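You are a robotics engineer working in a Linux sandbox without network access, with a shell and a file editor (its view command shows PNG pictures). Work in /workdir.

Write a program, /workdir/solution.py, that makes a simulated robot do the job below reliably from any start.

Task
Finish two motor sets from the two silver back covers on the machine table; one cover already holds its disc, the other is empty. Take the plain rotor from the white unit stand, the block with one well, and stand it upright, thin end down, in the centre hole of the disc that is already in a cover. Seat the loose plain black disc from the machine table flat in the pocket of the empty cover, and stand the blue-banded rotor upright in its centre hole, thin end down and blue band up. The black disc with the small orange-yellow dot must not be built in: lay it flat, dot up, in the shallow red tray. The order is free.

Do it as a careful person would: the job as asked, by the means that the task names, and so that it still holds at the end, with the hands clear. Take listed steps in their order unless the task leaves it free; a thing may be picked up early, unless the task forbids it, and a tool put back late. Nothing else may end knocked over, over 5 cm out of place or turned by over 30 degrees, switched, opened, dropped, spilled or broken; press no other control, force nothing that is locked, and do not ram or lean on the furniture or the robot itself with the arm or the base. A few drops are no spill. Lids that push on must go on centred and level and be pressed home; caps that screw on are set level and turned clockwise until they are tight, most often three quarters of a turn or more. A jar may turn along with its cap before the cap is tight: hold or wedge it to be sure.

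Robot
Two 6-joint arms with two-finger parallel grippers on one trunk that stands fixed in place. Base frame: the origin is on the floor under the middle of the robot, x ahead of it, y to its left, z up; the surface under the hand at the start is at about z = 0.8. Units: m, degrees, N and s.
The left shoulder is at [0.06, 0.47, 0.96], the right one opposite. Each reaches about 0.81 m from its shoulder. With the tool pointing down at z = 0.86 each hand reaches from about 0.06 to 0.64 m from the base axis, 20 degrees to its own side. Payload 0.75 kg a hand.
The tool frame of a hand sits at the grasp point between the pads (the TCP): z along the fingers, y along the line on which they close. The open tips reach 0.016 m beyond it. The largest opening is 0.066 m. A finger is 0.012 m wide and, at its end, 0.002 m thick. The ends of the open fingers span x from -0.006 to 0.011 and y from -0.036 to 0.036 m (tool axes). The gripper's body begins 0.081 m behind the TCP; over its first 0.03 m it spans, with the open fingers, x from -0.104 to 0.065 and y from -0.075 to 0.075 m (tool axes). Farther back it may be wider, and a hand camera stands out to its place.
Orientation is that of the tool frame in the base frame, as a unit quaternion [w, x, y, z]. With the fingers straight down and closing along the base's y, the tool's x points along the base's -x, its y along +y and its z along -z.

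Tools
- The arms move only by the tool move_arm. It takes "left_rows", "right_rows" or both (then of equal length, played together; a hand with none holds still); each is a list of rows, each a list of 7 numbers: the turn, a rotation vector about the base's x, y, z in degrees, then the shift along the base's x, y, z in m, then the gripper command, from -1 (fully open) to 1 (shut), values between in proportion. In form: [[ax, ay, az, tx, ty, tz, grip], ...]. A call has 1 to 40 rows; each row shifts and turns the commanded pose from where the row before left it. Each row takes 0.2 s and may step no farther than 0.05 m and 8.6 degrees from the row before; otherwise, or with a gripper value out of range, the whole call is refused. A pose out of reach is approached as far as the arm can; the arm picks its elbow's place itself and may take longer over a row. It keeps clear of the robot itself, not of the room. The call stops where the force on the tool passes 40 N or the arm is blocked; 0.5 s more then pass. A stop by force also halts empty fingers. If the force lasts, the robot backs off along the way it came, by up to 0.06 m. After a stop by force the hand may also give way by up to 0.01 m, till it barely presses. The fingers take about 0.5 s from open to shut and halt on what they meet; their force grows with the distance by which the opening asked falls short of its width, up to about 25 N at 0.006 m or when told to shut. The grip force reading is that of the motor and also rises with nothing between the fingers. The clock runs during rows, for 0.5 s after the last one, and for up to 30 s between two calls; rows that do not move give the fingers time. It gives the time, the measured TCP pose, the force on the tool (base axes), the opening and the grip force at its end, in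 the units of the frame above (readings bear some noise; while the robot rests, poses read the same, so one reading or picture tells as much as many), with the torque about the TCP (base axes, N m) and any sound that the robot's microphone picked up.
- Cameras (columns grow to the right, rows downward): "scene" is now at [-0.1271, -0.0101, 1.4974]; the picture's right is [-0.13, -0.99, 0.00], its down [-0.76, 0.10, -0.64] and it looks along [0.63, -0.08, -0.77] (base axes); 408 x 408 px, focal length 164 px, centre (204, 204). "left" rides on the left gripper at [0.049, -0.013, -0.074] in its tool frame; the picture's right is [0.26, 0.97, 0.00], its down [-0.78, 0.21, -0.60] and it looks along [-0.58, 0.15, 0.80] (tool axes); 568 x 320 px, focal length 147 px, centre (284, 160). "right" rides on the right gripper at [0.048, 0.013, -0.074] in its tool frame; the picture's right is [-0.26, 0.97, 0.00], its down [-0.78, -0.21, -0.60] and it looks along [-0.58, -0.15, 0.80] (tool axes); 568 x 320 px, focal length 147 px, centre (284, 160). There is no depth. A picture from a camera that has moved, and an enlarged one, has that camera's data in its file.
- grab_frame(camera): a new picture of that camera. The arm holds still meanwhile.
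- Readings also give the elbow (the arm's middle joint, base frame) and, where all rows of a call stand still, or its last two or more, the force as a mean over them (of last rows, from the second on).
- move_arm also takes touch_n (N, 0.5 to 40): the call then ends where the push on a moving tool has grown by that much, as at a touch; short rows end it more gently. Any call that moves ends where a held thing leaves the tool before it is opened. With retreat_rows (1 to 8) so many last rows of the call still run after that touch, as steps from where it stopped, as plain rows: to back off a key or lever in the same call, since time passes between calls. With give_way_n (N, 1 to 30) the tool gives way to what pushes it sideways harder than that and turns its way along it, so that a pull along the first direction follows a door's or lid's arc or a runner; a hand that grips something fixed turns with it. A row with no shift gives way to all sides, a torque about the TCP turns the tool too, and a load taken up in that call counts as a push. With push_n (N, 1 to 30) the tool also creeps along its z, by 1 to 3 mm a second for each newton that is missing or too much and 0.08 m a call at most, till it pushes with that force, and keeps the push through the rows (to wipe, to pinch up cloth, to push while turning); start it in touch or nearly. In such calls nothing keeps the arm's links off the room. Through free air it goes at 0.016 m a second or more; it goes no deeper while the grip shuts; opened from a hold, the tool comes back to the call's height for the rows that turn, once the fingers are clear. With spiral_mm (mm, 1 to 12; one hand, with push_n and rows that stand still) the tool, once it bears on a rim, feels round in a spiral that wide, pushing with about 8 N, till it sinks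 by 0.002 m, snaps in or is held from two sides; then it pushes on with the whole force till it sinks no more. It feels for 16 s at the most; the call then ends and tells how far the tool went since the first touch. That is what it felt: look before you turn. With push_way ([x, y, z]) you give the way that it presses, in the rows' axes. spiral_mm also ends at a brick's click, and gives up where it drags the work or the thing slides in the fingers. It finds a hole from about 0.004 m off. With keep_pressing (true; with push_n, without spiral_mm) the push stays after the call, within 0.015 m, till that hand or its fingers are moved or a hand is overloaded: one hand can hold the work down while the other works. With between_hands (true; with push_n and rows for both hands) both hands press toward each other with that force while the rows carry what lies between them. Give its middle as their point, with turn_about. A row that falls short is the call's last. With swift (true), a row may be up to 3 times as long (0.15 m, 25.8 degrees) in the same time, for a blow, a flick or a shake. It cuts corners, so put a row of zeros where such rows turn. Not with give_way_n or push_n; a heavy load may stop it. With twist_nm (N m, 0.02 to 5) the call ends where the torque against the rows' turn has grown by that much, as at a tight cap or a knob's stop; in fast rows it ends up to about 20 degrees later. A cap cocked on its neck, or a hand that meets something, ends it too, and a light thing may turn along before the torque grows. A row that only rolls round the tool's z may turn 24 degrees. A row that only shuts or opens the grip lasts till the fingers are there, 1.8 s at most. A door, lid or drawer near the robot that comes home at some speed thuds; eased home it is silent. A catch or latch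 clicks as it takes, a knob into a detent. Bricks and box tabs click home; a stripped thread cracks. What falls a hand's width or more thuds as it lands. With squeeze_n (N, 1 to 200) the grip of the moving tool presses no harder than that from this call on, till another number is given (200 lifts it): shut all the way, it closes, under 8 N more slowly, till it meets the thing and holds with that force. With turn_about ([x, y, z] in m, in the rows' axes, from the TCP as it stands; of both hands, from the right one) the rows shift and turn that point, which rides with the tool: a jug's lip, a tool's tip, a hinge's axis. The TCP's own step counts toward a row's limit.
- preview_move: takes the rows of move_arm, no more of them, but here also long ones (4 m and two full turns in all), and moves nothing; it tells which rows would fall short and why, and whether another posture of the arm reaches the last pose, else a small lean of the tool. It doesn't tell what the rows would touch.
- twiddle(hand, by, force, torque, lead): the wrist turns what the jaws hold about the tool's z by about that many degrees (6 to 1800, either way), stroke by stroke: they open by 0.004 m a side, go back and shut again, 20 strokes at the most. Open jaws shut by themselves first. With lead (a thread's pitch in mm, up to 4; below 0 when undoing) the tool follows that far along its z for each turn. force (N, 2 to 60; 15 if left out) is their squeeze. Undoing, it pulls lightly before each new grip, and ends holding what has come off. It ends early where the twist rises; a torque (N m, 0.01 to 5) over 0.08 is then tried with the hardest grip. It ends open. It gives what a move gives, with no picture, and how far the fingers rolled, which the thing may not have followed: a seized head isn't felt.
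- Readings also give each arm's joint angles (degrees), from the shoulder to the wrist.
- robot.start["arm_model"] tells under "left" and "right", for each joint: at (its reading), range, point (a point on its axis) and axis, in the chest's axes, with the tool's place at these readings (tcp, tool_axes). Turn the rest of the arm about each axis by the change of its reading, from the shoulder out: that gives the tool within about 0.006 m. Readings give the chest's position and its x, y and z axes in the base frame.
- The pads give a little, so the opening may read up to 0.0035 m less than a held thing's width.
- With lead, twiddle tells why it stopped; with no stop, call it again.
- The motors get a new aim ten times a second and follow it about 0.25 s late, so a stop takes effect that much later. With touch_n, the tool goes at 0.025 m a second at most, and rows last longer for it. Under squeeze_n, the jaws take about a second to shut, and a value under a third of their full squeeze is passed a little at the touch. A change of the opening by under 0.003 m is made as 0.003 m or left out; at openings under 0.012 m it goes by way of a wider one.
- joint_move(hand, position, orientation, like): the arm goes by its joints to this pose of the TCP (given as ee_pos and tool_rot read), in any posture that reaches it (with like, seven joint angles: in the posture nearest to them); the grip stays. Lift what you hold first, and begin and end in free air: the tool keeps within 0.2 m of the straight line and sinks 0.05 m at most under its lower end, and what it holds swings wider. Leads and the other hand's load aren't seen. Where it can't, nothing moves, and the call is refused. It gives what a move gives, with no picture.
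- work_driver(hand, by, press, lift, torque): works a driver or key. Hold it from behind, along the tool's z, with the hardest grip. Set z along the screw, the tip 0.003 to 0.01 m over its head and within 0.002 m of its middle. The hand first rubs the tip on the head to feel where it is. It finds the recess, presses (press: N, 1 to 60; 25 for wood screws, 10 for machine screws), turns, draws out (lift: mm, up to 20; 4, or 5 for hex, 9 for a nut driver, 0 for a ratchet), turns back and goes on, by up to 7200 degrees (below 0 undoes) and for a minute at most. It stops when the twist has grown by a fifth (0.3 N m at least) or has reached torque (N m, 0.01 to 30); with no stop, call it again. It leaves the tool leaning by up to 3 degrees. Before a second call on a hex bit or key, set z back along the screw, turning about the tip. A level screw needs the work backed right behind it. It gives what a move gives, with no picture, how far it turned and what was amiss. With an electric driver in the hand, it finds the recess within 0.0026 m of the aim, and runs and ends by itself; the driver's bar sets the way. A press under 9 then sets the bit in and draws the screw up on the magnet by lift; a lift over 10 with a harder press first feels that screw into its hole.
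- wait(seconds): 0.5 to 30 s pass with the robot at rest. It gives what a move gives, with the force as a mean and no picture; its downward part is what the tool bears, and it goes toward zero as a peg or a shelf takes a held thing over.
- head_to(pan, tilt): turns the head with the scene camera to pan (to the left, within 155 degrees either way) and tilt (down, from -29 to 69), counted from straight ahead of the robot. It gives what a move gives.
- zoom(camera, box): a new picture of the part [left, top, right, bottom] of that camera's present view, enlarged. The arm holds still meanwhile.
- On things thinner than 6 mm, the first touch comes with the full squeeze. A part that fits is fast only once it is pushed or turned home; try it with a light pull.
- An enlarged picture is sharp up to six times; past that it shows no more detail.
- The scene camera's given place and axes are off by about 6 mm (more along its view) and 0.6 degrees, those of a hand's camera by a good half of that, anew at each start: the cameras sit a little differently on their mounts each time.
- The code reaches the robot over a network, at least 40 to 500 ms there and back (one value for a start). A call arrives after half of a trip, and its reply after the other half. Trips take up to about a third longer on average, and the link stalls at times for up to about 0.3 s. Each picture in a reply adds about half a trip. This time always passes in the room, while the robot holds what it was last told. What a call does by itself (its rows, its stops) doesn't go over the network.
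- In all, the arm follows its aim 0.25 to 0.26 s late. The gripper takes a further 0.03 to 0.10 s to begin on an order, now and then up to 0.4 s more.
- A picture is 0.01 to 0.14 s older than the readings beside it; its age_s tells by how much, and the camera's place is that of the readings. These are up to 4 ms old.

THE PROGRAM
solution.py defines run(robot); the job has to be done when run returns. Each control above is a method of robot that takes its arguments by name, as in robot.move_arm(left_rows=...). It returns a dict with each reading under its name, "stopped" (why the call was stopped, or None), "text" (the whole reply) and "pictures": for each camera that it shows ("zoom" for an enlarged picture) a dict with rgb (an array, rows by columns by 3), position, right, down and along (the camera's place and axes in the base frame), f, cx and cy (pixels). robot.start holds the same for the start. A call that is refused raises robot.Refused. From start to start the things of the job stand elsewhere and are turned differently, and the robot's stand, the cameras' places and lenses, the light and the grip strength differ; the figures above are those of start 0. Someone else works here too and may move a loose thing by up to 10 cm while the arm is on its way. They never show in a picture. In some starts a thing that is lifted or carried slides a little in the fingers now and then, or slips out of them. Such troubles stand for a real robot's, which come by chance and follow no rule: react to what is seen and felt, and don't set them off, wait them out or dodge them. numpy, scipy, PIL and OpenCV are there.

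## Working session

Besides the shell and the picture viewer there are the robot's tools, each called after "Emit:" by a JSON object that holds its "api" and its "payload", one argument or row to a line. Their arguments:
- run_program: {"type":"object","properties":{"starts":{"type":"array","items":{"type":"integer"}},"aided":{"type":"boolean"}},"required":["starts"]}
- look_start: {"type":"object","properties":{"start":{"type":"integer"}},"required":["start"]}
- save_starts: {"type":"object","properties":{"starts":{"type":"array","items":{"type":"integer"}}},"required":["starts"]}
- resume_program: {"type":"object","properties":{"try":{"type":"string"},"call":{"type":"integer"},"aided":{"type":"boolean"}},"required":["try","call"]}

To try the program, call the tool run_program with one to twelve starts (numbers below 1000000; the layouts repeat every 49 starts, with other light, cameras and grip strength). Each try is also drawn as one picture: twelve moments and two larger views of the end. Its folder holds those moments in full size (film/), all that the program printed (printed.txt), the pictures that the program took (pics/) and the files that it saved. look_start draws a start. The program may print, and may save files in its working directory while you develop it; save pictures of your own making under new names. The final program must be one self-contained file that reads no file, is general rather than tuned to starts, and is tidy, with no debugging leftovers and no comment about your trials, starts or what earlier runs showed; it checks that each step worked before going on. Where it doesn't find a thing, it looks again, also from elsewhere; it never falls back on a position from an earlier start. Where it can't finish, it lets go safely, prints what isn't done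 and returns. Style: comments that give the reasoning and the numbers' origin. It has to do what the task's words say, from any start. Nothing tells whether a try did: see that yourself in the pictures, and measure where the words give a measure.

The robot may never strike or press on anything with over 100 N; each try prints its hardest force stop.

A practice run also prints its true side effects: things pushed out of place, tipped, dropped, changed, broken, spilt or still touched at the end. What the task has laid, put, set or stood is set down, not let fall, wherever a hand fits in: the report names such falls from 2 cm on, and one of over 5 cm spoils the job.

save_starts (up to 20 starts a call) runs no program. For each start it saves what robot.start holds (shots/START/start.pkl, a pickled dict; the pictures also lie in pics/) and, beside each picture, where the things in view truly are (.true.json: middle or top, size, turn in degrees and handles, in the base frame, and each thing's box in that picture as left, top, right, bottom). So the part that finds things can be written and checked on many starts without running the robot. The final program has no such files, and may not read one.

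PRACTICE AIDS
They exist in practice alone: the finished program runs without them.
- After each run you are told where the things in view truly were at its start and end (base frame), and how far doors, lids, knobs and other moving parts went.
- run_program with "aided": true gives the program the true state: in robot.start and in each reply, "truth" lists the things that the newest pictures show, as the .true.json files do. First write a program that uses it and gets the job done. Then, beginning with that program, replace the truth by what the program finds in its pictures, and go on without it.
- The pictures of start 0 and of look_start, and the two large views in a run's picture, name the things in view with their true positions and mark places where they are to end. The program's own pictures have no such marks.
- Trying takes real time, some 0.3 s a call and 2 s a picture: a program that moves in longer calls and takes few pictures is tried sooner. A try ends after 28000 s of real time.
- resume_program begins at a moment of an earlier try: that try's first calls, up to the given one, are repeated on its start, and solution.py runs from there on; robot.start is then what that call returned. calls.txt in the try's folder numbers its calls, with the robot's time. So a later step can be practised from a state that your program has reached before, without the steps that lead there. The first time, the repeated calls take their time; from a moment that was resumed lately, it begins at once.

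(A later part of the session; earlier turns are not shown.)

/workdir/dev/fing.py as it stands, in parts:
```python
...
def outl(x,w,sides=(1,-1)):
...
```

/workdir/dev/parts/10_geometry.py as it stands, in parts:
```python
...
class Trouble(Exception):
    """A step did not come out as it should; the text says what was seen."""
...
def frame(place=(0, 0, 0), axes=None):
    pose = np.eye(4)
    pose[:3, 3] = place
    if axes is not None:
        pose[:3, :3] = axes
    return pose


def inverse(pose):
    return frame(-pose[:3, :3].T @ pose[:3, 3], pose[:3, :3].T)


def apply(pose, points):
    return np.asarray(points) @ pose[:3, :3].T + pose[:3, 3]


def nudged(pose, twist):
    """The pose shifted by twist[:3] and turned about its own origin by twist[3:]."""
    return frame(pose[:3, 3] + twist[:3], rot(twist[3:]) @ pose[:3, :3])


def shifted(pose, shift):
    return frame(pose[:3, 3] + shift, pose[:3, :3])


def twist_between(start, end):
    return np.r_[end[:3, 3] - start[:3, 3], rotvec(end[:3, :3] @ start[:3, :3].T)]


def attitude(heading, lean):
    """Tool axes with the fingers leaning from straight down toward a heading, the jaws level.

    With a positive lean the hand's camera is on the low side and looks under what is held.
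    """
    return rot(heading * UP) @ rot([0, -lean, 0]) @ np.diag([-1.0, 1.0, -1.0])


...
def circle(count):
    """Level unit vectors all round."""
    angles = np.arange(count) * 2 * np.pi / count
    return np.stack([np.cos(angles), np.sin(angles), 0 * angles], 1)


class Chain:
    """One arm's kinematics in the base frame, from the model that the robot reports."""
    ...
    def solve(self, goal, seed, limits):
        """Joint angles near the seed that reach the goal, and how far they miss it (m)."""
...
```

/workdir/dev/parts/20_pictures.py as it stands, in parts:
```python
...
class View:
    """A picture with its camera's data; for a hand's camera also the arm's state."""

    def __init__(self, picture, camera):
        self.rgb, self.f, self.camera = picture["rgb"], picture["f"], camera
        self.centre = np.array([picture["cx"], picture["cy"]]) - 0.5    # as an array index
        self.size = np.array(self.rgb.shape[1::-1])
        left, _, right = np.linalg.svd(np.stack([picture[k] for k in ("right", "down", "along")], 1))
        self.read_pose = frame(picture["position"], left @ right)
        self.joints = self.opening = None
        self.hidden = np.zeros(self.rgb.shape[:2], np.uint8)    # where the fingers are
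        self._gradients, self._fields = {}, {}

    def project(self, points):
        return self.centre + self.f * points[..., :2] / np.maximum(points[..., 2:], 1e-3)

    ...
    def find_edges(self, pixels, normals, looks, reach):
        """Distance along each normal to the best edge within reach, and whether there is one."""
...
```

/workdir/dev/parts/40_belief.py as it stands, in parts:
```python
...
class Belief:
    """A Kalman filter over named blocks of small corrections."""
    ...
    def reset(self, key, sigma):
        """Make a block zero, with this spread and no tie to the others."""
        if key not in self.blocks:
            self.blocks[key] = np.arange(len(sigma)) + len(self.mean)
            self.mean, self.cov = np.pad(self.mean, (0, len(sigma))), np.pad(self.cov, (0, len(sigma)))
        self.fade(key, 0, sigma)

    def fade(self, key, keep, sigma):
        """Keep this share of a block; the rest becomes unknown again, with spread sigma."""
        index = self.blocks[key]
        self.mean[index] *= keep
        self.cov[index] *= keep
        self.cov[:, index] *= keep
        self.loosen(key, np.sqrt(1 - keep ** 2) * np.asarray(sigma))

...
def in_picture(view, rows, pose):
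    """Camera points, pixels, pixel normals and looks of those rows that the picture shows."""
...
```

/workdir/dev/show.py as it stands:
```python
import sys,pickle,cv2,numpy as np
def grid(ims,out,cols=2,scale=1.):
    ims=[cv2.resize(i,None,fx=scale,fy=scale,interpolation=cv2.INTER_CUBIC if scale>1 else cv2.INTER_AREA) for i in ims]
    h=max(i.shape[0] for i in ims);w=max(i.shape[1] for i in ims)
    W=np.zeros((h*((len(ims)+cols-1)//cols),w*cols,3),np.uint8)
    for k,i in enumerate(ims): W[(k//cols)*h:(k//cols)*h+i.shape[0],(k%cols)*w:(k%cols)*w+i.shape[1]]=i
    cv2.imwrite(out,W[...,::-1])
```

View /tmp/a.png

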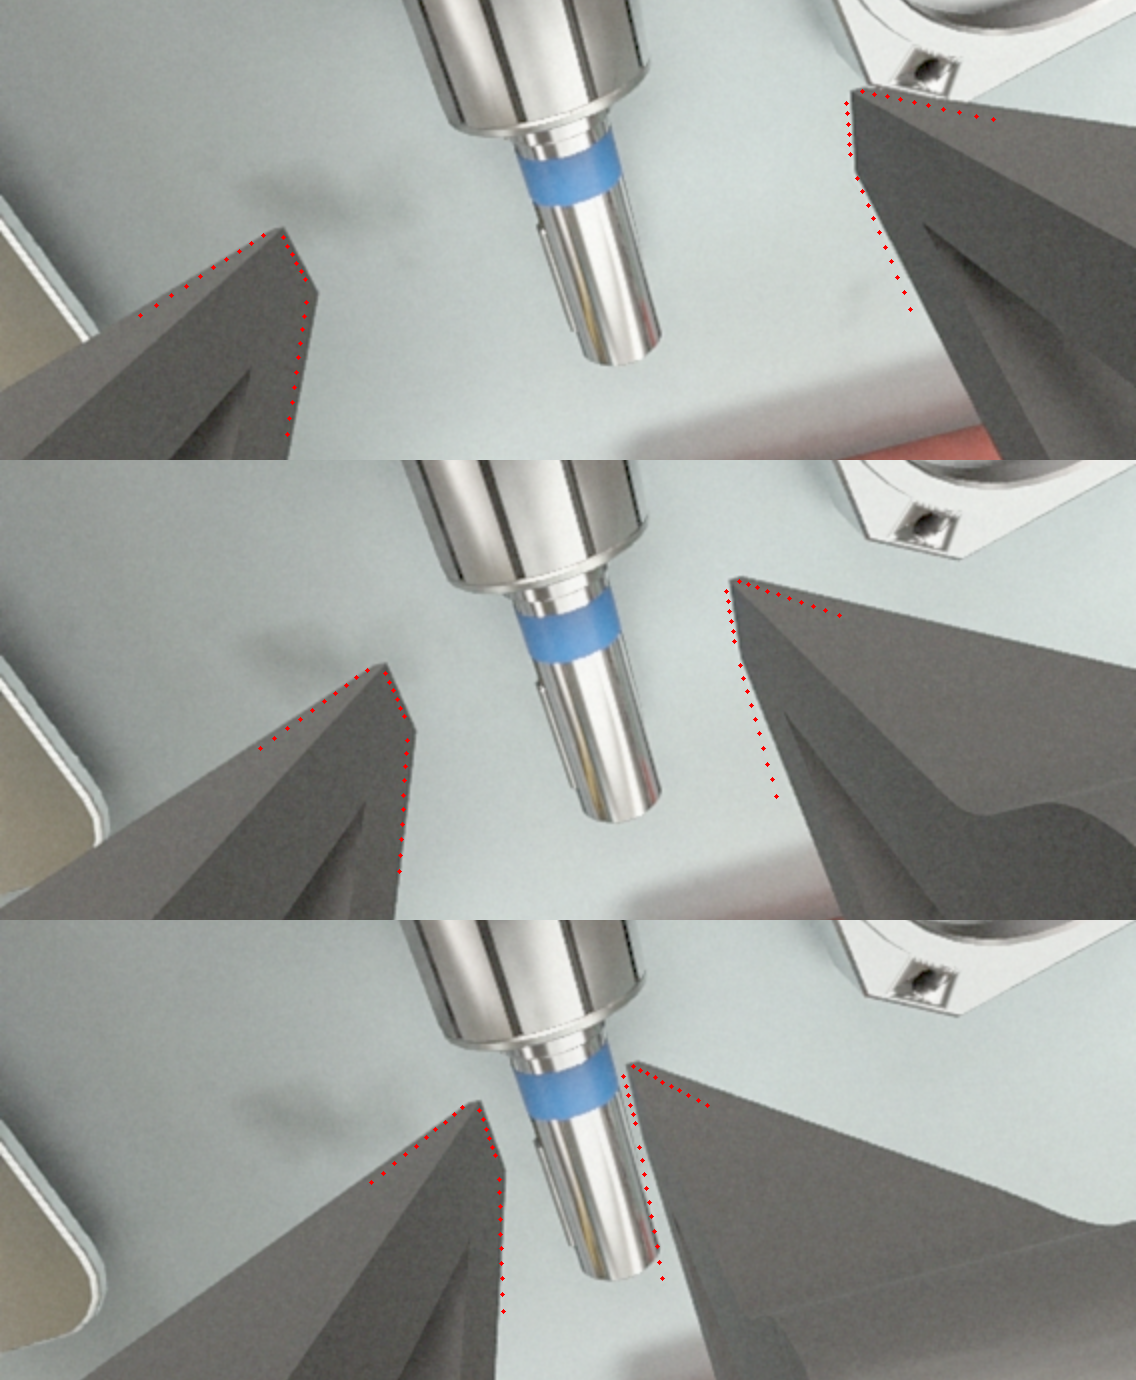

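```bash
cd /workdir/dev; cat > fing2.py <<'E'
exec(open('fing.py').read().split('x=np.array')[0])
import json
x=np.array([5.8,1,9.5,9,5,0,15.5,-2.5,15.5,-3.4,0,-8.8,1.])
x0=x.copy()
views=[(View(D[k]['zs'][0],'right'),D[k]['w']) for k in ('grip-1','grip-0.2','grip0.5')]
T0=inverse(mount);tw=np.zeros(6)
def pix(x,tw,v,w):
    T=nudged(T0,tw*[MM,MM,MM,DEG,DEG,DEG]);r=outl(x,w);return v.project(apply(T,r[:,:3])),T,r
for reach in (8,6,4,2,2):
    obs=[]
    for v,w in views:
        p,T,r=pix(x,tw,v,w)
        _,p2,n,l=in_picture(v,r,T);assert len(p2)==len(p)
        o,f=v.find_edges(p,n,l,reach)
        obs.append((p+n*o[:,None],n,f))
    def res(y):
        out=[]
        for (v,w),(t,n,f) in zip(views,obs):
            p,_,_=pix(y[:13],y[13:],v,w);out.append(((p-t)*n).sum(1)[f])
        pr=(y[:13]-x0)/np.array([1,1,1.5,3,5,.1,.3,5,.3,1,.5,1.5,2])
        return np.r_[np.concatenate(out)/.3,pr,y[13:]/[2,2,2,.25,.25,.25]]
    s=least_squares(res,np.r_[x,tw],loss='soft_l1');x,tw=s.x[:13],s.x[13:]
    print(reach,x,tw,np.std(s.fun[:-19])*.3,np.median(abs(s.fun[:-19]))*.3)
ims=[]
for v,w in views:
    im=(255*(v.rgb/255.)**.55).astype(np.uint8);im=cv2.resize(im,None,fx=2,fy=2)
    for p in pix(x,tw,v,w)[0]: cv2.circle(im,tuple((p*2+.5).astype(int).tolist()),2,(255,0,0),-1)
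    ims.append(im[100:560])
grid(ims,'/tmp/a.png',1)
print([w for v,w in views],[v.f for v,w in views])
E
python3 fing2.py
```

```text
[ 48.87  12.95 -74.18]
8 [  6.4    1.82  10.2   10.64   5.93   0.01  15.45  -2.54  15.51  -3.91   0.03 -11.24   1.99] [0.51 0.26 0.86 0.07 0.32 0.14] 0.27713099063014224 0.1076998010102345
6 [  6.46   2.03  10.32  10.75   4.09   0.01  15.42  -2.22  15.5   -3.96   0.11 -11.38   2.14] [0.53 0.35 0.92 0.07 0.34 0.11] 0.304605327263842 0.10657590204518815
4 [  6.44   2.09  10.34  10.75   4.72   0.01  15.41  -2.47  15.51  -3.98   0.12 -11.39   2.14] [0.53 0.36 0.93 0.07 0.33 0.11] 0.2802044650882939 0.06593986396458278
2 [  6.41   2.09  10.33  10.73   5.17   0.01  15.43  -2.58  15.49  -3.96   0.11 -11.38   2.13] [0.54 0.33 0.94 0.07 0.3  0.11] 0.20523080997443144 0.07051805250862475
2 [  6.44   2.09  10.34  10.77   4.51  -0.    15.42  -2.48  15.5   -3.96   0.11 -11.4    2.14] [0.54 0.37 0.91 0.07 0.34 0.12] 0.20217375658297157 0.07038376175992649
[0.066, 0.04, 0.0169] [439.7, 439.7, 439.7]
```

View /tmp/a.png

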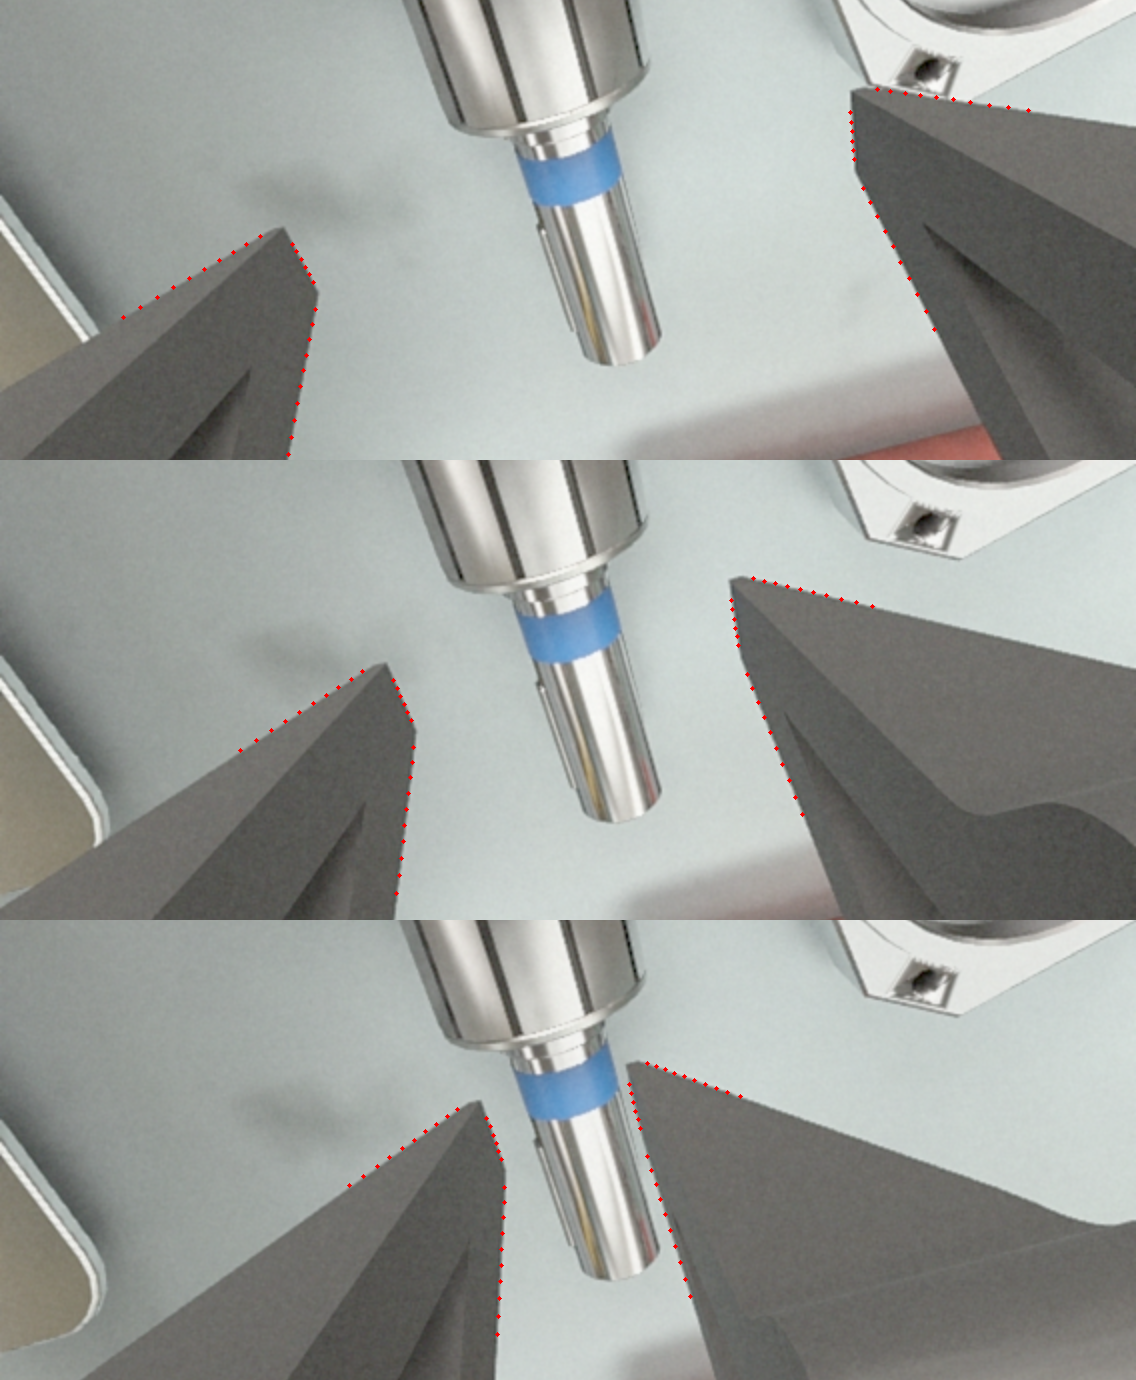

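```bash
cd /workdir; python3 - <<'E'
import pickle,json
S=pickle.load(open('shots/6/start.pkl','rb'))
print(S.keys())
for s in ('left','right'): print(S['arm_model'][s])
import glob
f=glob.glob('shots/6/**/*scene*.true.json',recursive=True);print(f)
t=json.load(open(f[0]))
for x in (t if isinstance(t,list) else t.get('things',t)): print(x)
E
ls runs/006_start6 runs/006_start6/film | head -40; ls shots/6 shots/6/pics
```

```text
dict_keys(['stopped', 'text', 'clock', 'left_ee_pos', 'left_tool_rot', 'left_ft_force', 'left_wrist_torque', 'left_gripper_width', 'left_gripper_force', 'left_joint angles', 'left_elbow', 'right_ee_pos', 'right_tool_rot', 'right_ft_force', 'right_wrist_torque', 'right_gripper_width', 'right_gripper_force', 'right_joint angles', 'right_elbow', 'chest position', 'chest axes', 'head pan, tilt', 'pictures', 'arm_model'])
{'at': [-36.67, 3.08, 0.0, 98.6, 0.0, 80.27, -36.67], 'range': [[-175.0, 175.0], [-104.0, 70.0], [0.0, 0.0], [2.0, 178.0], [-175.0, 175.0], [-105.0, 126.0], [-175.0, 175.0]], 'point': [[0.06, 0.47, -0.0481], [0.06, 0.47, 0.0], [0.06, 0.47, 0.0], [0.1206, 0.5151, 0.2964], [0.2777, 0.6321, 0.2559], [0.3563, 0.6906, 0.2356], [0.3534, 0.6885, 0.131]], 'axis': [[0.0, 0.0, -1.0], [-0.5972, 0.8021, 0.0], [0.0, 0.0, 0.0], [-0.5972, 0.8021, 0.0], [-0.7855, -0.5848, 0.2024], [-0.5972, 0.8021, 0.0001], [0.0273, 0.0202, 0.9994]], 'slides': [False, False, False, False, False, False, False], 'tcp': [0.3509, 0.6865, 0.036], 'tool_axes': [[-0.9997, -0.0004, 0.0265], [-0.0009, 0.9998, -0.0202], [-0.0265, -0.0202, -0.9994]]}
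{'at': [50.29, 8.02, 0.0, 75.08, 0.0, 97.33, 50.1], 'range': [[-175.0, 175.0], [-104.0, 70.0], [0.0, 0.0], [2.0, 178.0], [-175.0, 175.0], [-105.0, 126.0], [-175.0, 175.0]], 'point': [[0.06, -0.47, -0.048], [0.06, -0.47, 0.0], [0.06, -0.47, 0.0], [0.1244, -0.3925, 0.2888], [0.2513, -0.2397, 0.3128], [0.3147, -0.1633, 0.3248], [0.3142, -0.1639, 0.2201]], 'axis': [[0.0, 0.0, 1.0], [-0.7693, 0.6389, 0.0], [0.0, 0.0, 0.0], [-0.7693, 0.6389, 0.0], [0.6343, 0.7637, 0.1202], [-0.7693, 0.6389, 0.0], [-0.0047, -0.0057, -1.0]], 'slides': [False, False, False, False, False, False, False], 'tcp': [0.3138, -0.1645, 0.1251], 'tool_axes': [[-1.0, -0.0025, 0.004], [-0.0025, 1.0, -0.0057], [-0.0039, -0.0057, -1.0]]}
['shots/6/pics/000_scene.true.json']
{'name': 'rotor', 'centre': [0.477, 0.065, 0.912], 'size': [0.04, 0.04, 0.16], 'yaw': -90.0, 'tilt': 0, 'foot_top_z': [0.832, 0.992], 'box': [191, 163, 201, 188]}
{'name': 'inertia disc bore', 'top': [0.415, 0.23, 0.798], 'size': [0.014, 0.014], 'yaw': -102.0}
{'name': 'inertia disc', 'centre': [0.33, -0.059, 0.804], 'size': [0.059, 0.059, 0.009], 'yaw': 14.0, 'tilt': 0, 'foot_top_z': [0.8, 0.809], 'box': [216, 213, 229, 225]}
{'name': 'back cover pocket', 'top': [0.453, -0.163, 0.813], 'size': [0.063, 0.063], 'yaw': 14.0}
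{'name': 'blue banded rotor', 'centre': [0.455, -0.252, 0.82], 'size': [0.04, 0.04, 0.16], 'yaw': -90.0, 'tilt': 90, 'foot_top_z': [0.797, 0.843], 'box': [258, 184, 268, 211]}
{'name': 'inertia disc bore', 'top': [0.33, -0.059, 0.785], 'size': [0.014, 0.014], 'yaw': -163.0}
{'name': 'test disc', 'centre': [0.328, 0.056, 0.806], 'size': [0.059, 0.059, 0.012], 'yaw': -58.0, 'tilt': 0, 'foot_top_z': [0.8, 0.811], 'box': [190, 213, 203, 225]}
{'name': 'red reject tray', 'top': [0.687, -0.192, 0.803], 'size': [0.152, 0.142], 'yaw': 2.0}
{'name': 'back cover', 'centre': [0.453, -0.163, 0.812], 'size': [0.08, 0.08, 0.024], 'yaw': 16.0, 'tilt': 0, 'foot_top_z': [0.8, 0.824], 'box': [234, 190, 253, 206]}
{'name': 'top drawer', 'centre': [0.436, 0.626, 0.637], 'handles': [[0.291, 0.624, 0.666]], 'moves': 'slides', 'axis': [-1.0, 0.0, 0.0], 'now': 0.0, 'shut_open': [0.0, 0.34], 'box': [48, 228, 134, 242]}
{'name': 'white unit stand', 'centre': [0.477, 0.065, 0.834], 'size': [0.11, 0.11, 0.068], 'yaw': -90.0, 'tilt': 0, 'foot_top_z': [0.8, 0.868], 'box': [183, 177, 208, 203]}
{'name': 'bench scale', 'centre': [0.41, -0.45, 0.809], 'size': [0.17, 0.22, 0.018], 'yaw': -90.0, 'tilt': 0, 'foot_top_z': [0.8, 0.818], 'box': [283, 188, 333, 227]}
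{'name': 'bench scale tare button', 'centre': [0.324, -0.505, 0.819], 'handles': [[0.324, -0.505, 0.821]], 'moves': 'slides', 'axis': [0.0, 0.0, -1.0], 'now': -0.0, 'shut_open': [0.0, 0.002]}
{'name': 'green rack', 'centre': [0.595, 0.01, 0.811], 'size': [0.22, 0.11, 0.022], 'yaw': -90.0, 'tilt': 0, 'foot_top_z': [0.8, 0.822], 'box': [188, 168, 230, 186]}
runs/006_start6:
calls.txt
data.pkl
film
film.png
pics
printed.txt
solution.py

runs/006_start6/film:
00_0s.png
01_9s.png
02_18s.png
03_26s.png
04_32s.png
05_37s.png
06_37s.png
07_43s.png
08_51s.png
09_58s.png
10_64s.png
11_64s.png
shots/6:
pics
start.pkl

shots/6/pics:
000_left.json
000_left.png
000_left.true.json
000_right.json
000_right.png
000_right.true.json
000_scene.json
000_scene.png
000_scene.true.json
```

View /workdir/runs/006_start6/film.png

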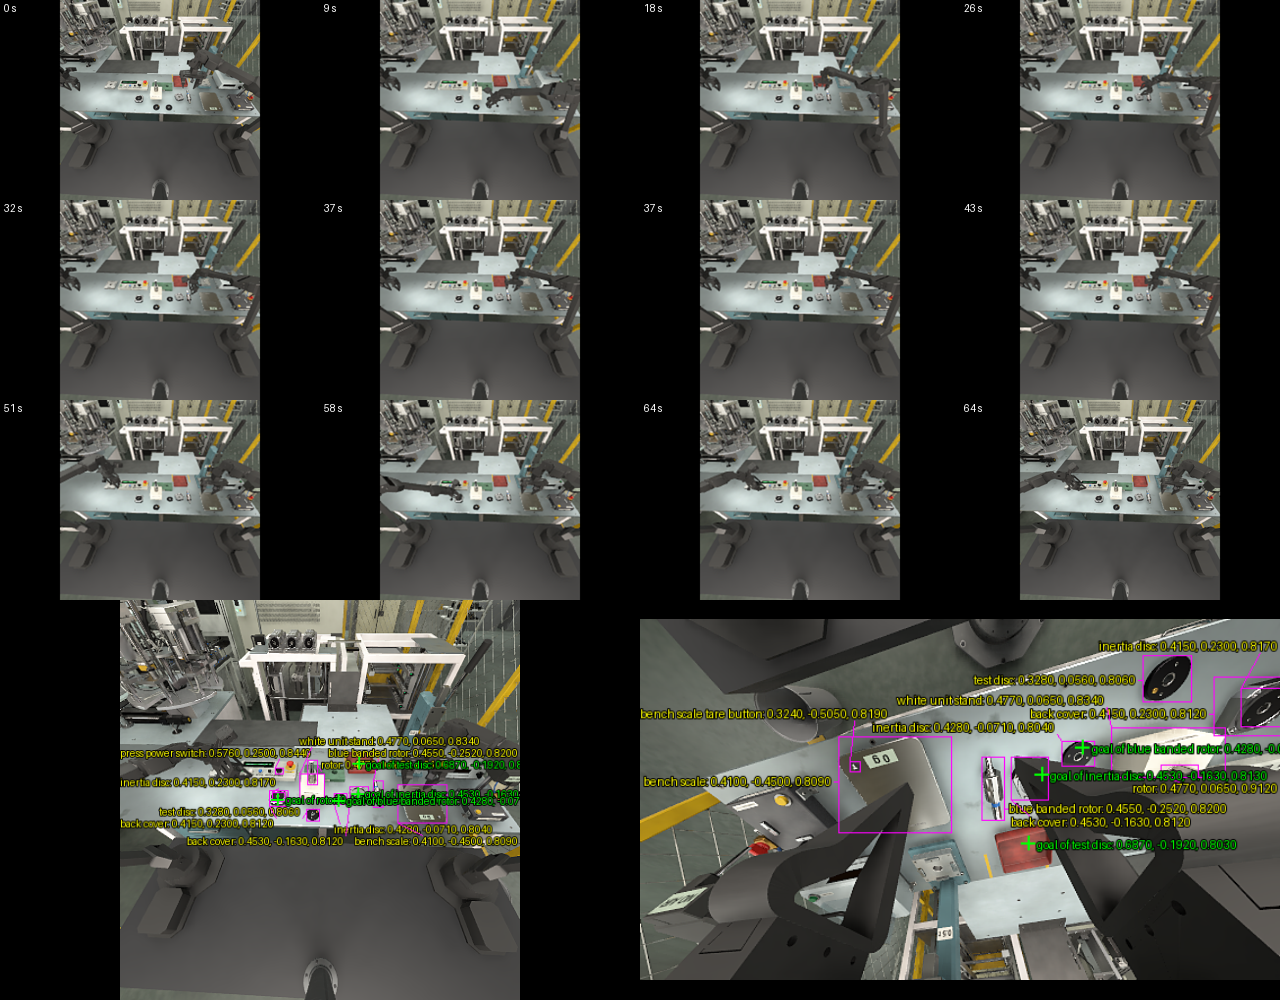

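```bash
cd /workdir/dev; cat > parts/50_arm.py <<'E'
# ---------------------------------------------------------------- one arm

class Arm:
    """Where the tool truly is, and how to bring it somewhere in spite of the joints' friction.

    The joints read wrong by a fixed angle each (zero), the tool lies a little off even then
    (wander), and the camera sits a little off its place (mount). All three are in the belief.
    """

    # Friction holds a joint until the command leads it by this much, either way.
    PLAY = np.array([0.17, 1.05, 0.42, 0.25, 0.3, 0.22]) * DEG
    # Spreads, from the errors that the task states: 2 to 6 degrees at the tool, most of it
    # in the roll of the forearm; 3 mm and 0.3 degrees at the camera.
    ZERO = np.array([1.5, 1.0, 1.2, 3.5, 1.5, 1.5]) * DEG
    WANDER = np.repeat([1.2 * MM, 0.5 * DEG], 3)
    MOUNT = np.repeat([2.5 * MM, 0.3 * DEG], 3)

    def __init__(self, robot, belief, side):
        self.robot, self.belief, self.side = robot, belief, side
        self.chain = Chain(robot.start, side)
        self.keys = [(side, "zero"), (side, "wander"), (side, "mount")]
        for key, sigma in zip(self.keys, (self.ZERO, self.WANDER, self.MOUNT)):
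            belief.reset(key, sigma)
        self.read_pose = self.command = self.reading(robot.start)
        self.mount = inverse(self.read_pose) @ View(robot.start["pictures"][side]).read_pose
        self.sag, self.play = np.zeros(6), self.PLAY.copy()
        self.grip, self.held = -1.0, None
        self.note(robot.start)

    def reading(self, reply):
        w, x, y, z = reply[self.side + "_tool_rot"]
        return frame(reply[self.side + "_ee_pos"], Rotation.from_quat([x, y, z, w]).as_matrix())

    def note(self, reply):
        pose = self.reading(reply)
        travel = np.linalg.norm(twist_between(self.read_pose, pose) * [1, 1, 1, 0.2, 0.2, 0.2])
        self.belief.fade(self.keys[1], np.exp(-travel / 0.25), self.WANDER)
        # The pose is reported more finely than the joint angles are.
        rounded = np.radians(reply[self.side + "_joint angles"])[Chain.JOINTS]
        self.joints, self.read_pose = self.chain.solve(pose, rounded, self.chain.range)[0], pose
        self.opening = reply[self.side + "_gripper_width"]

    def tool_at(self, joints):
        return nudged(self.chain.pose(joints + self.belief[self.keys[0]]), self.belief[self.keys[1]])

    @property
    def tool(self):
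        return self.tool_at(self.joints)

    @property
    def camera_in_tool(self):
        return nudged(self.mount, self.belief[self.keys[2]])

    def joints_for(self, goal, seed, limits=None):
        """The readings at which the tool truly is at the goal, or None if there are none."""
        zero, wander = self.belief[self.keys[0]], self.belief[self.keys[1]]
        limits = self.chain.roomy if limits is None else limits
        joints, miss = self.chain.solve(nudged(goal, -wander), seed + zero, limits + zero[:, None])
        return joints - zero if miss < 0.2 * MM else None

    def send(self, aims):
        """Command these joint angles, a row each."""
        rows = []
        for aim in aims:
            goal = self.chain.pose(aim)
            step = twist_between(self.command, goal)
            parts = int(max(np.linalg.norm(step[:3]) / 0.048, np.linalg.norm(step[3:]) / (8.3 * DEG))) + 1
            rows += [[*(step[3:] / parts / DEG).tolist(), *(step[:3] / parts).tolist(), self.grip]] * parts
            self.command = goal
        for first in range(0, len(rows), 40):
            reply = self.robot.move_arm(**{self.side + "_rows": rows[first:first + 40]})
            self.note(reply)
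            if reply["stopped"]:
                self.command, self.sag = self.read_pose, np.zeros(6)
                raise Trouble(f"the {self.side} arm stopped: {reply['stopped']}")

    def follow(self, path, learn=True):
        """Go through these joint readings.

        Each joint's command leads it by its play and its sag. At the end the lead is taken
        back, or the joint would creep on. What is still missing then corrects the lead.
        """
        path = np.vstack([self.joints, path])
        way = np.tanh(np.diff(path, axis=0) / (0.01 * DEG))
        aims = path[1:] + way * self.play
        self.send(self.sag + np.vstack([path[0] + 0.8 * way[0] * self.play, aims, aims[-1], path[-1]]))
        if learn:
            short = path[-1] - self.joints
            if np.abs(path[-1] - path[0]).max() < 2 * DEG:  # the sag is unchanged, so doubt the play too
                self.play = np.clip(self.play + 0.5 * way[-1] * short, 0.6 * self.PLAY, 1.6 * self.PLAY)
                short = 0.5 * short
            self.sag += short


E
sed -i 's/def __init__(self, picture, camera):/def __init__(self, picture):/; s/self.rgb, self.f, self.camera = picture\["rgb"\], picture\["f"\], camera/self.rgb, self.f = picture["rgb"], picture["f"]/' parts/20_pictures.py
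cat > lib.py <<'E'
import glob,pickle,time,sys
exec(''.join(open(f).read() for f in sorted(glob.glob('/workdir/dev/parts/*.py'))))
np.set_printoptions(suppress=True,linewidth=220,precision=2)
E
cat > ../solution.py <<'E'
import sys; sys.path.insert(0,'/workdir/dev')
from lib import *
def glide(a,goal,log):
    q=a.joints_for(goal,a.joints)
    n=int(max(np.abs(q-a.joints).max()/(4*DEG),np.linalg.norm(goal[:3,3]-a.tool[:3,3])/.025))+1
    q0=a.joints;t=time.time()
    a.follow([q0+(q-q0)*k/n for k in range(1,n+1)])
    print('  n',n,'err',twist_between(goal,a.tool)/np.repeat([MM,DEG],3),'ask',(q-q0)/DEG,'short',(q-a.joints)/DEG,'sag',a.sag/DEG,'play',a.play/DEG,'%.1f'%(time.time()-t),file=log)
def run(robot):
    log=open('log.txt','w');B=Belief()
    L,R=Arm(robot,B,'left'),Arm(robot,B,'right')
    for a,s in ((L,1),(R,-1)): glide(a,frame((.33,s*.44,1.04),attitude(0,0)),log)
    r=robot.grab_frame(camera='scene');v=View(r['pictures']['scene'])
    c=v.project(apply(inverse(v.read_pose),np.array([[x,y,.8] for x in (.2,.85) for y in (-.58,.48)])))
    lo=np.floor(c.min(0));n=np.ceil((c.max(0)-lo)/68).astype(int);tiles=[]
    for j in range(n[1]):
        for i in range(n[0]):
            l,t=(lo+68*np.array([i,j])).tolist()
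            z=robot.zoom(camera='scene',box=[l,t,l+68,t+68]);tiles.append(z['pictures']['zoom'])
    print(z.keys(),n,file=log)
    pickle.dump(dict(tiles=tiles,n=n,pic=r['pictures']['scene'],truth=r.get('truth'),start=robot.start),open('data.pkl','wb'))
    rng=np.random.default_rng(0)
    for goal in (frame((.42,-.15,.93),attitude(.6,.3)),frame((.48,-.12,.92),attitude(0.1,1.0))):
        print('goal',file=log)
        for k in range(4): glide(R,goal,log)
        p=R.tool;R.note(robot.wait(seconds=3));print('creep',twist_between(p,R.tool)/np.repeat([MM,DEG],3),file=log)
        for k in range(3):
            goal=shifted(goal,rng.normal(size=3)*1.5*MM);print('small',file=log)
            for k in range(2): glide(R,goal,log)
        print('down',file=log)
        for k in range(4):
            goal=shifted(goal,-4*MM*UP);glide(R,goal,log)
    log.close()
E
```

```text
(no output)
```

Emit:
{"api": "run_program", "payload": {
  "starts": [1],
  "aided": true
}}

```text
start 1: the program ran to its end; ended at 70 s after 41 calls; force stops 0; side effects: none; picture: runs/009_start1/film.png
truly, at the start (base frame, m): rotor middle [0.477, 0.015, 0.912], turned -90.0 degrees; inertia disc bore top [0.415, 0.18, 0.798], turned -102.0 degrees; inertia disc middle [0.308, -0.147, 0.804], turned 114.0 degrees; back cover pocket top [0.461, -0.1, 0.813], turned 173.0 degrees; blue banded rotor middle [0.455, -0.302, 0.82], turned -90.0 degrees; inertia disc bore top [0.308, -0.147, 0.785], turned -63.0 degrees; test disc middle [0.323, 0.053, 0.806], turned 171.0 degrees; red reject tray top [0.742, -0.263, 0.803], turned 2.0 degrees; bench scale middle [0.41, -0.5, 0.809], turned -90.0 degrees; back cover middle [0.461, -0.1, 0.812], turned 175.0 degrees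; arbor press ram middle [0.66, -0.5, 1.123], slid to 0.0 (shut 0.0, open 0.039); bench scale tare button middle [0.324, -0.555, 0.819], slid to -0.0 (shut 0.0, open 0.002); top drawer middle [0.436, 0.576, 0.637], slid to 0.0 (shut 0.0, open 0.34); white unit stand middle [0.477, 0.015, 0.834], turned -90.0 degrees; arbor press lever middle [0.666, -0.545, 1.228], turned to -0.0 degrees (shut 0.0, open 90.0); green rack middle [0.595, -0.04, 0.811], turned -90.0 degrees
truly, at the end (base frame, m): rotor middle [0.477, 0.015, 0.912], turned -90.0 degrees; inertia disc bore top [0.415, 0.18, 0.798], turned -102.0 degrees; inertia disc middle [0.308, -0.147, 0.804], turned 114.0 degrees; back cover pocket top [0.461, -0.1, 0.813], turned 173.0 degrees; blue banded rotor middle [0.455, -0.302, 0.82], turned -90.0 degrees; inertia disc bore top [0.308, -0.147, 0.785], turned -63.0 degrees; test disc middle [0.323, 0.053, 0.806], turned 171.0 degrees; red reject tray top [0.742, -0.263, 0.803], turned 2.0 degrees; back cover middle [0.461, -0.1, 0.812], turned 175.0 degrees; white unit stand middle [0.477, 0.015, 0.834], turned -90.0 degrees; green rack middle [0.595, -0.04, 0.811], turned -90.0 degrees; red emergency stop middle [0.615, 0.145, 0.858], slid to 0.0 (shut 0.0, open 0.008); inertia disc middle [0.415, 0.18, 0.817], turned -90.0 degrees; back cover middle [0.415, 0.18, 0.812], turned -90.0 degrees; red reject tray middle [0.742, -0.263, 0.815], turned 2.0 degrees; press power switch middle [0.576, 0.2, 0.844], turned to 90.0 degrees (shut 0.0, open 90.0)
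truly, parts that move: arbor press ram slides from 0 (shut) to 39 (open) mm: 0 at the start, 0 to 0 on the way, 0 at the end; bench scale tare button slides from 0 (shut) to 2 (open) mm: -0 at the start, -0 to -0 on the way, -0 at the end; top drawer slides from 0 (shut) to 340 (open) mm: 0 at the start, 0 to 0 on the way, 0 at the end; arbor press lever turns from 0 (shut) to 90 (open) degrees: -0 at the start, -0 to -0 on the way, -0 at the end; press power switch turns from 0 (shut) to 90 (open) degrees: 90 at the start, 90 to 90 on the way, 90 at the end; gauge measure button slides from 0 (shut) to 4 (open) mm: -0 at the start, -0 to -0 on the way, -0 at the end; gauge probe slides from 0 (shut) to 60 (open) mm: -0 at the start, -0 to -0 on the way, -0 at the end; index button slides from 0 (shut) to 4 (open) mm: -0 at the start, -0 to -0 on the way, -0 at the end
```

```bash
cd /workdir/runs/009_start1; cut -c1-230 log.txt | sed 's/  */ /g'; cd ../../dev; python3 - <<'E'
from lib import *
D=pickle.load(open('../runs/009_start1/data.pkl','rb'));n=D['n'];t=D['tiles']
print([(z['f'],z['cx'],z['cy']) for z in t],D['pic']['f'])
im=np.vstack([np.hstack([t[j*n[0]+i]['rgb'] for i in range(n[0])]) for j in range(n[1])])
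cv2.imwrite('/tmp/a.png',im[...,::-1])
E
```

```text
 n 10 err [-0.7 0.5 1.7 0.46 -0. 0.23] ask [ 37.64 -19.42 12.45 0.2 4.94 37.61] short [-0.25 0.13 0.2 0.46 -0.39 -0.51] sag [-0.25 0.13 0.2 0.46 -0.39 -0.51] play [0.17 1.05 0.42 0.25 0.3 0.22] 2.1
 n 7 err [ 1.1 0.9 0.6 0.34 0.11 -0.11] ask [-20.68 -19.73 24.95 -0.02 -5.73 -20.56] short [ 0.1 -0.27 0.36 -0.36 -0.17 0.01] sag [ 0.1 -0.27 0.36 -0.36 -0.17 0.01] play [0.17 1.05 0.42 0.25 0.3 0.22] 2.1
dict_keys(['stopped', 'text', '6.00 times; it has an f, cx and cy of its own', 'truth', 'pictures']) [4 2]
goal
 n 13 err [-2.7 -2.5 -4.6 -0.26 0.61 0.32] ask [ 36.39 32.88 -16.23 -3.46 -33.7 3.48] short [ 0.15 0.01 -0.83 -0.43 0.22 0.64] sag [ 0.24 -0.26 -0.47 -0.79 0.05 0.65] play [0.17 1.05 0.42 0.25 0.3 0.22] 2.7
 n 1 err [ 0.9 -0.8 0.4 -0.12 -0.06 -0.06] ask [ 0.15 0.01 -0.83 -0.43 0.22 0.64] short [ 0.1 -0.02 0.11 0.13 -0.13 0. ] sag [ 0.29 -0.26 -0.41 -0.72 -0.02 0.65] play [0.22 1.04 0.37 0.19 0.23 0.22] 1.3
 n 1 err [-0.5 1.2 -1. -0.01 -0.4 -0.04] ask [ 0.1 -0.02 0.11 0.13 -0.13 0. ] short [-0.3 -0.01 -0.27 0.49 0.53 -0.57] sag [ 0.15 -0.27 -0.54 -0.48 0.25 0.37] play [0.1 1.05 0.25 0.4 0.18 0.13] 1.3
 n 1 err [-2.7 -0. -1.6 0.07 0.48 0.01] ask [-0.3 -0.01 -0.27 0.49 0.53 -0.57] short [-0.08 0.09 -0.39 -0.44 0. 0.1 ] sag [ 0.11 -0.22 -0.74 -0.7 0.25 0.42] play [0.14 1.02 0.45 0.18 0.18 0.13] 1.2
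creep [ 0.8 0.4 0.7 0. -0. 0. ]
small
 n 1 err [ 0.11 0.4 -0.66 -0.06 -0.3 0.08] ask [-0.08 -0.08 -0.19 -0.44 -0.03 0.1 ] short [-0.13 -0.02 -0.15 0.33 0.34 -0.2 ] sag [ 0.04 -0.23 -0.81 -0.53 0.42 0.32] play [0.2 1.03 0.52 0.15 0.18 0.13] 1.2
 n 1 err [-0.39 -1.1 -0.86 0.06 0.1 0.12] ask [-0.13 -0.02 -0.15 0.33 0.34 -0.2 ] short [ 0.14 0.11 -0.33 -0.22 0.2 0.35] sag [ 0.11 -0.18 -0.98 -0.64 0.52 0.5 ] play [0.13 0.98 0.67 0.15 0.28 0.13] 1.2
small
 n 1 err [ 0.45 0.2 1.1 -0.05 0.06 0.11] ask [ 0.04 -0. -0.27 -0.18 0.25 0.23] short [ 0.04 -0.05 0.32 -0.07 -0.34 0.2 ] sag [ 0.13 -0.2 -0.82 -0.68 0.35 0.6 ] play [0.15 0.99 0.51 0.19 0.18 0.23] 1.6
 n 1 err [-0.35 -0.7 -1.5 -0.16 0.03 0.09] ask [ 0.04 -0.05 0.32 -0.07 -0.34 0.2 ] short [ 0.01 -0.04 -0.22 0.09 0.14 0.06] sag [ 0.14 -0.22 -0.93 -0.63 0.41 0.63] play [0.16 1.01 0.4 0.15 0.18 0.26] 1.5
small
 n 1 err [-0.8 -0.52 1.95 0.18 -0.2 -0.14] ask [-0.03 0.45 -0.75 0.11 0.17 0.01] short [-0.04 0.43 -0.31 0.08 0.14 -0.23] sag [ 0.11 -0.01 -1.09 -0.59 0.49 0.51] play [0.18 1.23 0.56 0.19 0.25 0.16] 1.7
 n 1 err [ 0.3 -0.62 -0.35 -0.17 0.16 -0.15] ask [-0.04 0.43 -0.31 0.08 0.14 -0.23] short [ 0.06 -0.12 0.15 0.04 -0.28 -0.1 ] sag [ 0.15 -0.06 -1.01 -0.57 0.35 0.46] play [0.15 1.17 0.48 0.21 0.18 0.21] 1.2
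down
 n 1 err [ 1.2 0.28 0.25 0.18 -0.2 -0.14] ask [ 0.06 0.16 0.55 0.01 -0.95 -0.05] short [ 0.06 -0.03 0.05 0.04 0.26 -0.11] sag [ 0.18 -0.08 -0.99 -0.55 0.47 0.41] play [0.18 1.16 0.51 0.22 0.18 0.26] 1.2
 n 1 err [-0.4 -0.42 -0.25 0.06 0.1 0.12] ask [ 0.06 0.25 0.44 0.01 -0.42 -0.07] short [ 0.07 0.07 -0.15 -0.2 0.06 0.28] sag [ 0.21 -0.05 -1.06 -0.65 0.5 0.55] play [0.21 1.19 0.43 0.15 0.18 0.13] 1.0
 n 1 err [-1.5 -0.32 0.45 -0.22 -0.09 -0.07] ask [ 0.07 0.36 0.23 -0.23 -0.62 0.33] short [-0.22 0.22 -0.23 0.39 -0.09 -0.46] sag [ 0.1 0.06 -1.18 -0.46 0.46 0.32] play [0.1 1.3 0.32 0.15 0.23 0.13] 1.1
 n 1 err [ 0.8 0.68 -1.45 0.14 0.26 0. ] ask [-0.22 0.51 0.14 0.36 -0.76 -0.41] short [ 0.13 -0.34 0.25 -0.4 0. 0.31] sag [ 0.17 -0.11 -1.05 -0.66 0.46 0.48] play [0.1 1.13 0.44 0.15 0.23 0.13] 1.0
goal
 n 26 err [ 0.9 1.7 2.4 0.05 -1.22 0.27] ask [ 10.47 5.86 7.24 -79.1 -10.82 100.33] short [-0.21 -0.12 -0.09 2.09 -0.39 -1.65] sag [-0.04 -0.22 -1.14 1.43 0.07 -1.18] play [0.1 1.13 0.44 0.15 0.23 0.13] 4.5
 n 1 err [-0.8 0.3 -1.4 -0.01 0.21 0.02] ask [-0.21 -0.12 -0.09 2.09 -0.39 -1.65] short [-0.07 -0.08 -0.04 -0.19 0.06 0.04] sag [-0.1 -0.31 -1.18 1.24 0.12 -1.14] play [0.1 1.13 0.44 0.15 0.23 0.13] 1.2
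 n 1 err [ 0.3 0.3 0.2 -0.15 -0.15 0.06] ask [-0.07 -0.09 -0.04 -0.18 0.06 0.04] short [-0.03 -0.07 0.08 0.16 -0.11 0.03] sag [-0.12 -0.35 -1.13 1.32 0.07 -1.12] play [0.12 1.17 0.4 0.15 0.18 0.15] 0.9
 n 1 err [ 0.2 -0.1 0.9 0.26 -0.13 0.02] ask [-0.03 -0.07 0.08 0.16 -0.11 0.03] short [ 0.05 0.13 -0.13 0.34 0.13 -0.43] sag [-0.09 -0.28 -1.2 1.49 0.13 -1.34] play [0.1 1.1 0.34 0.32 0.18 0.13] 0.9
creep [ 0.1 -0.1 0.1 0. -0. 0. ]
small
 n 1 err [ 0.7 0.03 -0.06 0.05 0.11 -0.08] ask [ 0.2 -0.14 0.37 0.14 0.22 -0.06] short [ 0.08 -0.08 0.19 -0.29 0.05 0.25] sag [-0.05 -0.32 -1.1 1.34 0.16 -1.21] play [0.14 1.14 0.44 0.17 0.2 0.13] 1.5
 n 1 err [ 0.1 0.34 -0.06 -0.21 -0.05 0.16] ask [ 0.08 -0.07 0.19 -0.29 0.05 0.25] short [-0.02 -0.05 0.05 0.05 -0.01 0.22] sag [-0.06 -0.34 -1.08 1.37 0.15 -1.1 ] play [0.13 1.17 0.46 0.15 0.2 0.24] 1.3
small
 n 1 err [ 0.49 -1.04 -0.39 0.15 0.12 -0.03] ask [ 0.34 -0.19 0.74 -0.46 0.2 1.16] short [ 0.18 0.07 -0.15 0.06 0.24 -0.15] sag [ 0.03 -0.31 -1.15 1.4 0.27 -1.17] play [0.22 1.13 0.39 0.15 0.32 0.17] 2.0
 n 1 err [-1.11 -0.84 -1.69 -0.48 0.34 -0.1 ] ask [ 0.18 0.07 -0.15 0.06 0.24 -0.14] short [-0.08 -0.06 -0.02 -0.7 -0.22 0.76] sag [-0.02 -0.34 -1.16 1.05 0.16 -0.79] play [0.18 1.1 0.4 0.15 0.21 0.13] 1.7
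small
 n 1 err [ 1.18 1.68 1.48 0.22 -0.55 0.13] ask [-0.03 -0.2 0.34 -0.94 -0.21 1.12] short [-0.05 -0.14 0.21 0.85 -0.07 -0.72] sag [-0.04 -0.41 -1.06 1.48 0.13 -1.16] play [0.21 1.17 0.5 0.15 0.25 0.13] 2.2
 n 1 err [ 0.78 -0.02 -1.12 0.25 0.02 0.02] ask [-0.05 -0.14 0.21 0.85 -0.07 -0.72] short [ 0.14 -0.14 -0.03 0.37 0.27 -0.52] sag [ 0.03 -0.48 -1.07 1.66 0.26 -1.42] play [0.14 1.24 0.49 0.34 0.18 0.35] 1.2
down
 n 1 err [-1.92 -1.72 0.08 -0.21 0.1 -0.09] ask [ 0.14 0.32 0.13 -0.4 0.2 0.47] short [-0.11 0.33 -0.47 -0.18 -0.2 0.11] sag [-0.03 -0.32 -1.31 1.58 0.17 -1.36] play [0.1 1.4 0.25 0.4 0.18 0.35] 1.0
 n 1 err [-1.22 -0.32 -2.12 -0.22 0.2 0.16] ask [-0.11 0.8 -0.32 -0.94 -0.26 1.09] short [-0.06 -0.06 -0.25 0.05 0.1 -0.01] sag [-0.05 -0.35 -1.43 1.6 0.22 -1.37] play [0.13 1.37 0.38 0.37 0.18 0.35] 0.9
 n 1 err [ 0.58 -0.32 -0.32 -0.26 0.1 0.01] ask [-0.06 0.41 -0.11 -0.71 0.04 0.97] short [ 0.07 -0.08 0.15 -0.32 -0.02 0.55] sag [-0.02 -0.39 -1.36 1.44 0.21 -1.09] play [0.1 1.33 0.3 0.4 0.18 0.35] 1.2
 n 1 err [ 1.38 0.38 1.18 0.43 -0.28 -0.27] ask [ 0.07 0.4 0.28 -1.08 -0.07 1.53] short [ 0.06 -0.08 0.2 0.33 -0.12 -0.64] sag [ 0.01 -0.43 -1.25 1.61 0.15 -1.41] play [0.13 1.29 0.4 0.23 0.24 0.13] 0.9
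[(1050.6, 828.0, 468.0), (1050.6, 420.0, 468.0), (1050.6, 12.0, 468.0), (1050.6, -396.0, 468.0), (1050.6, 828.0, 60.0), (1050.6, 420.0, 60.0), (1050.6, 12.0, 60.0), (1050.6, -396.0, 60.0)] 175.1
```

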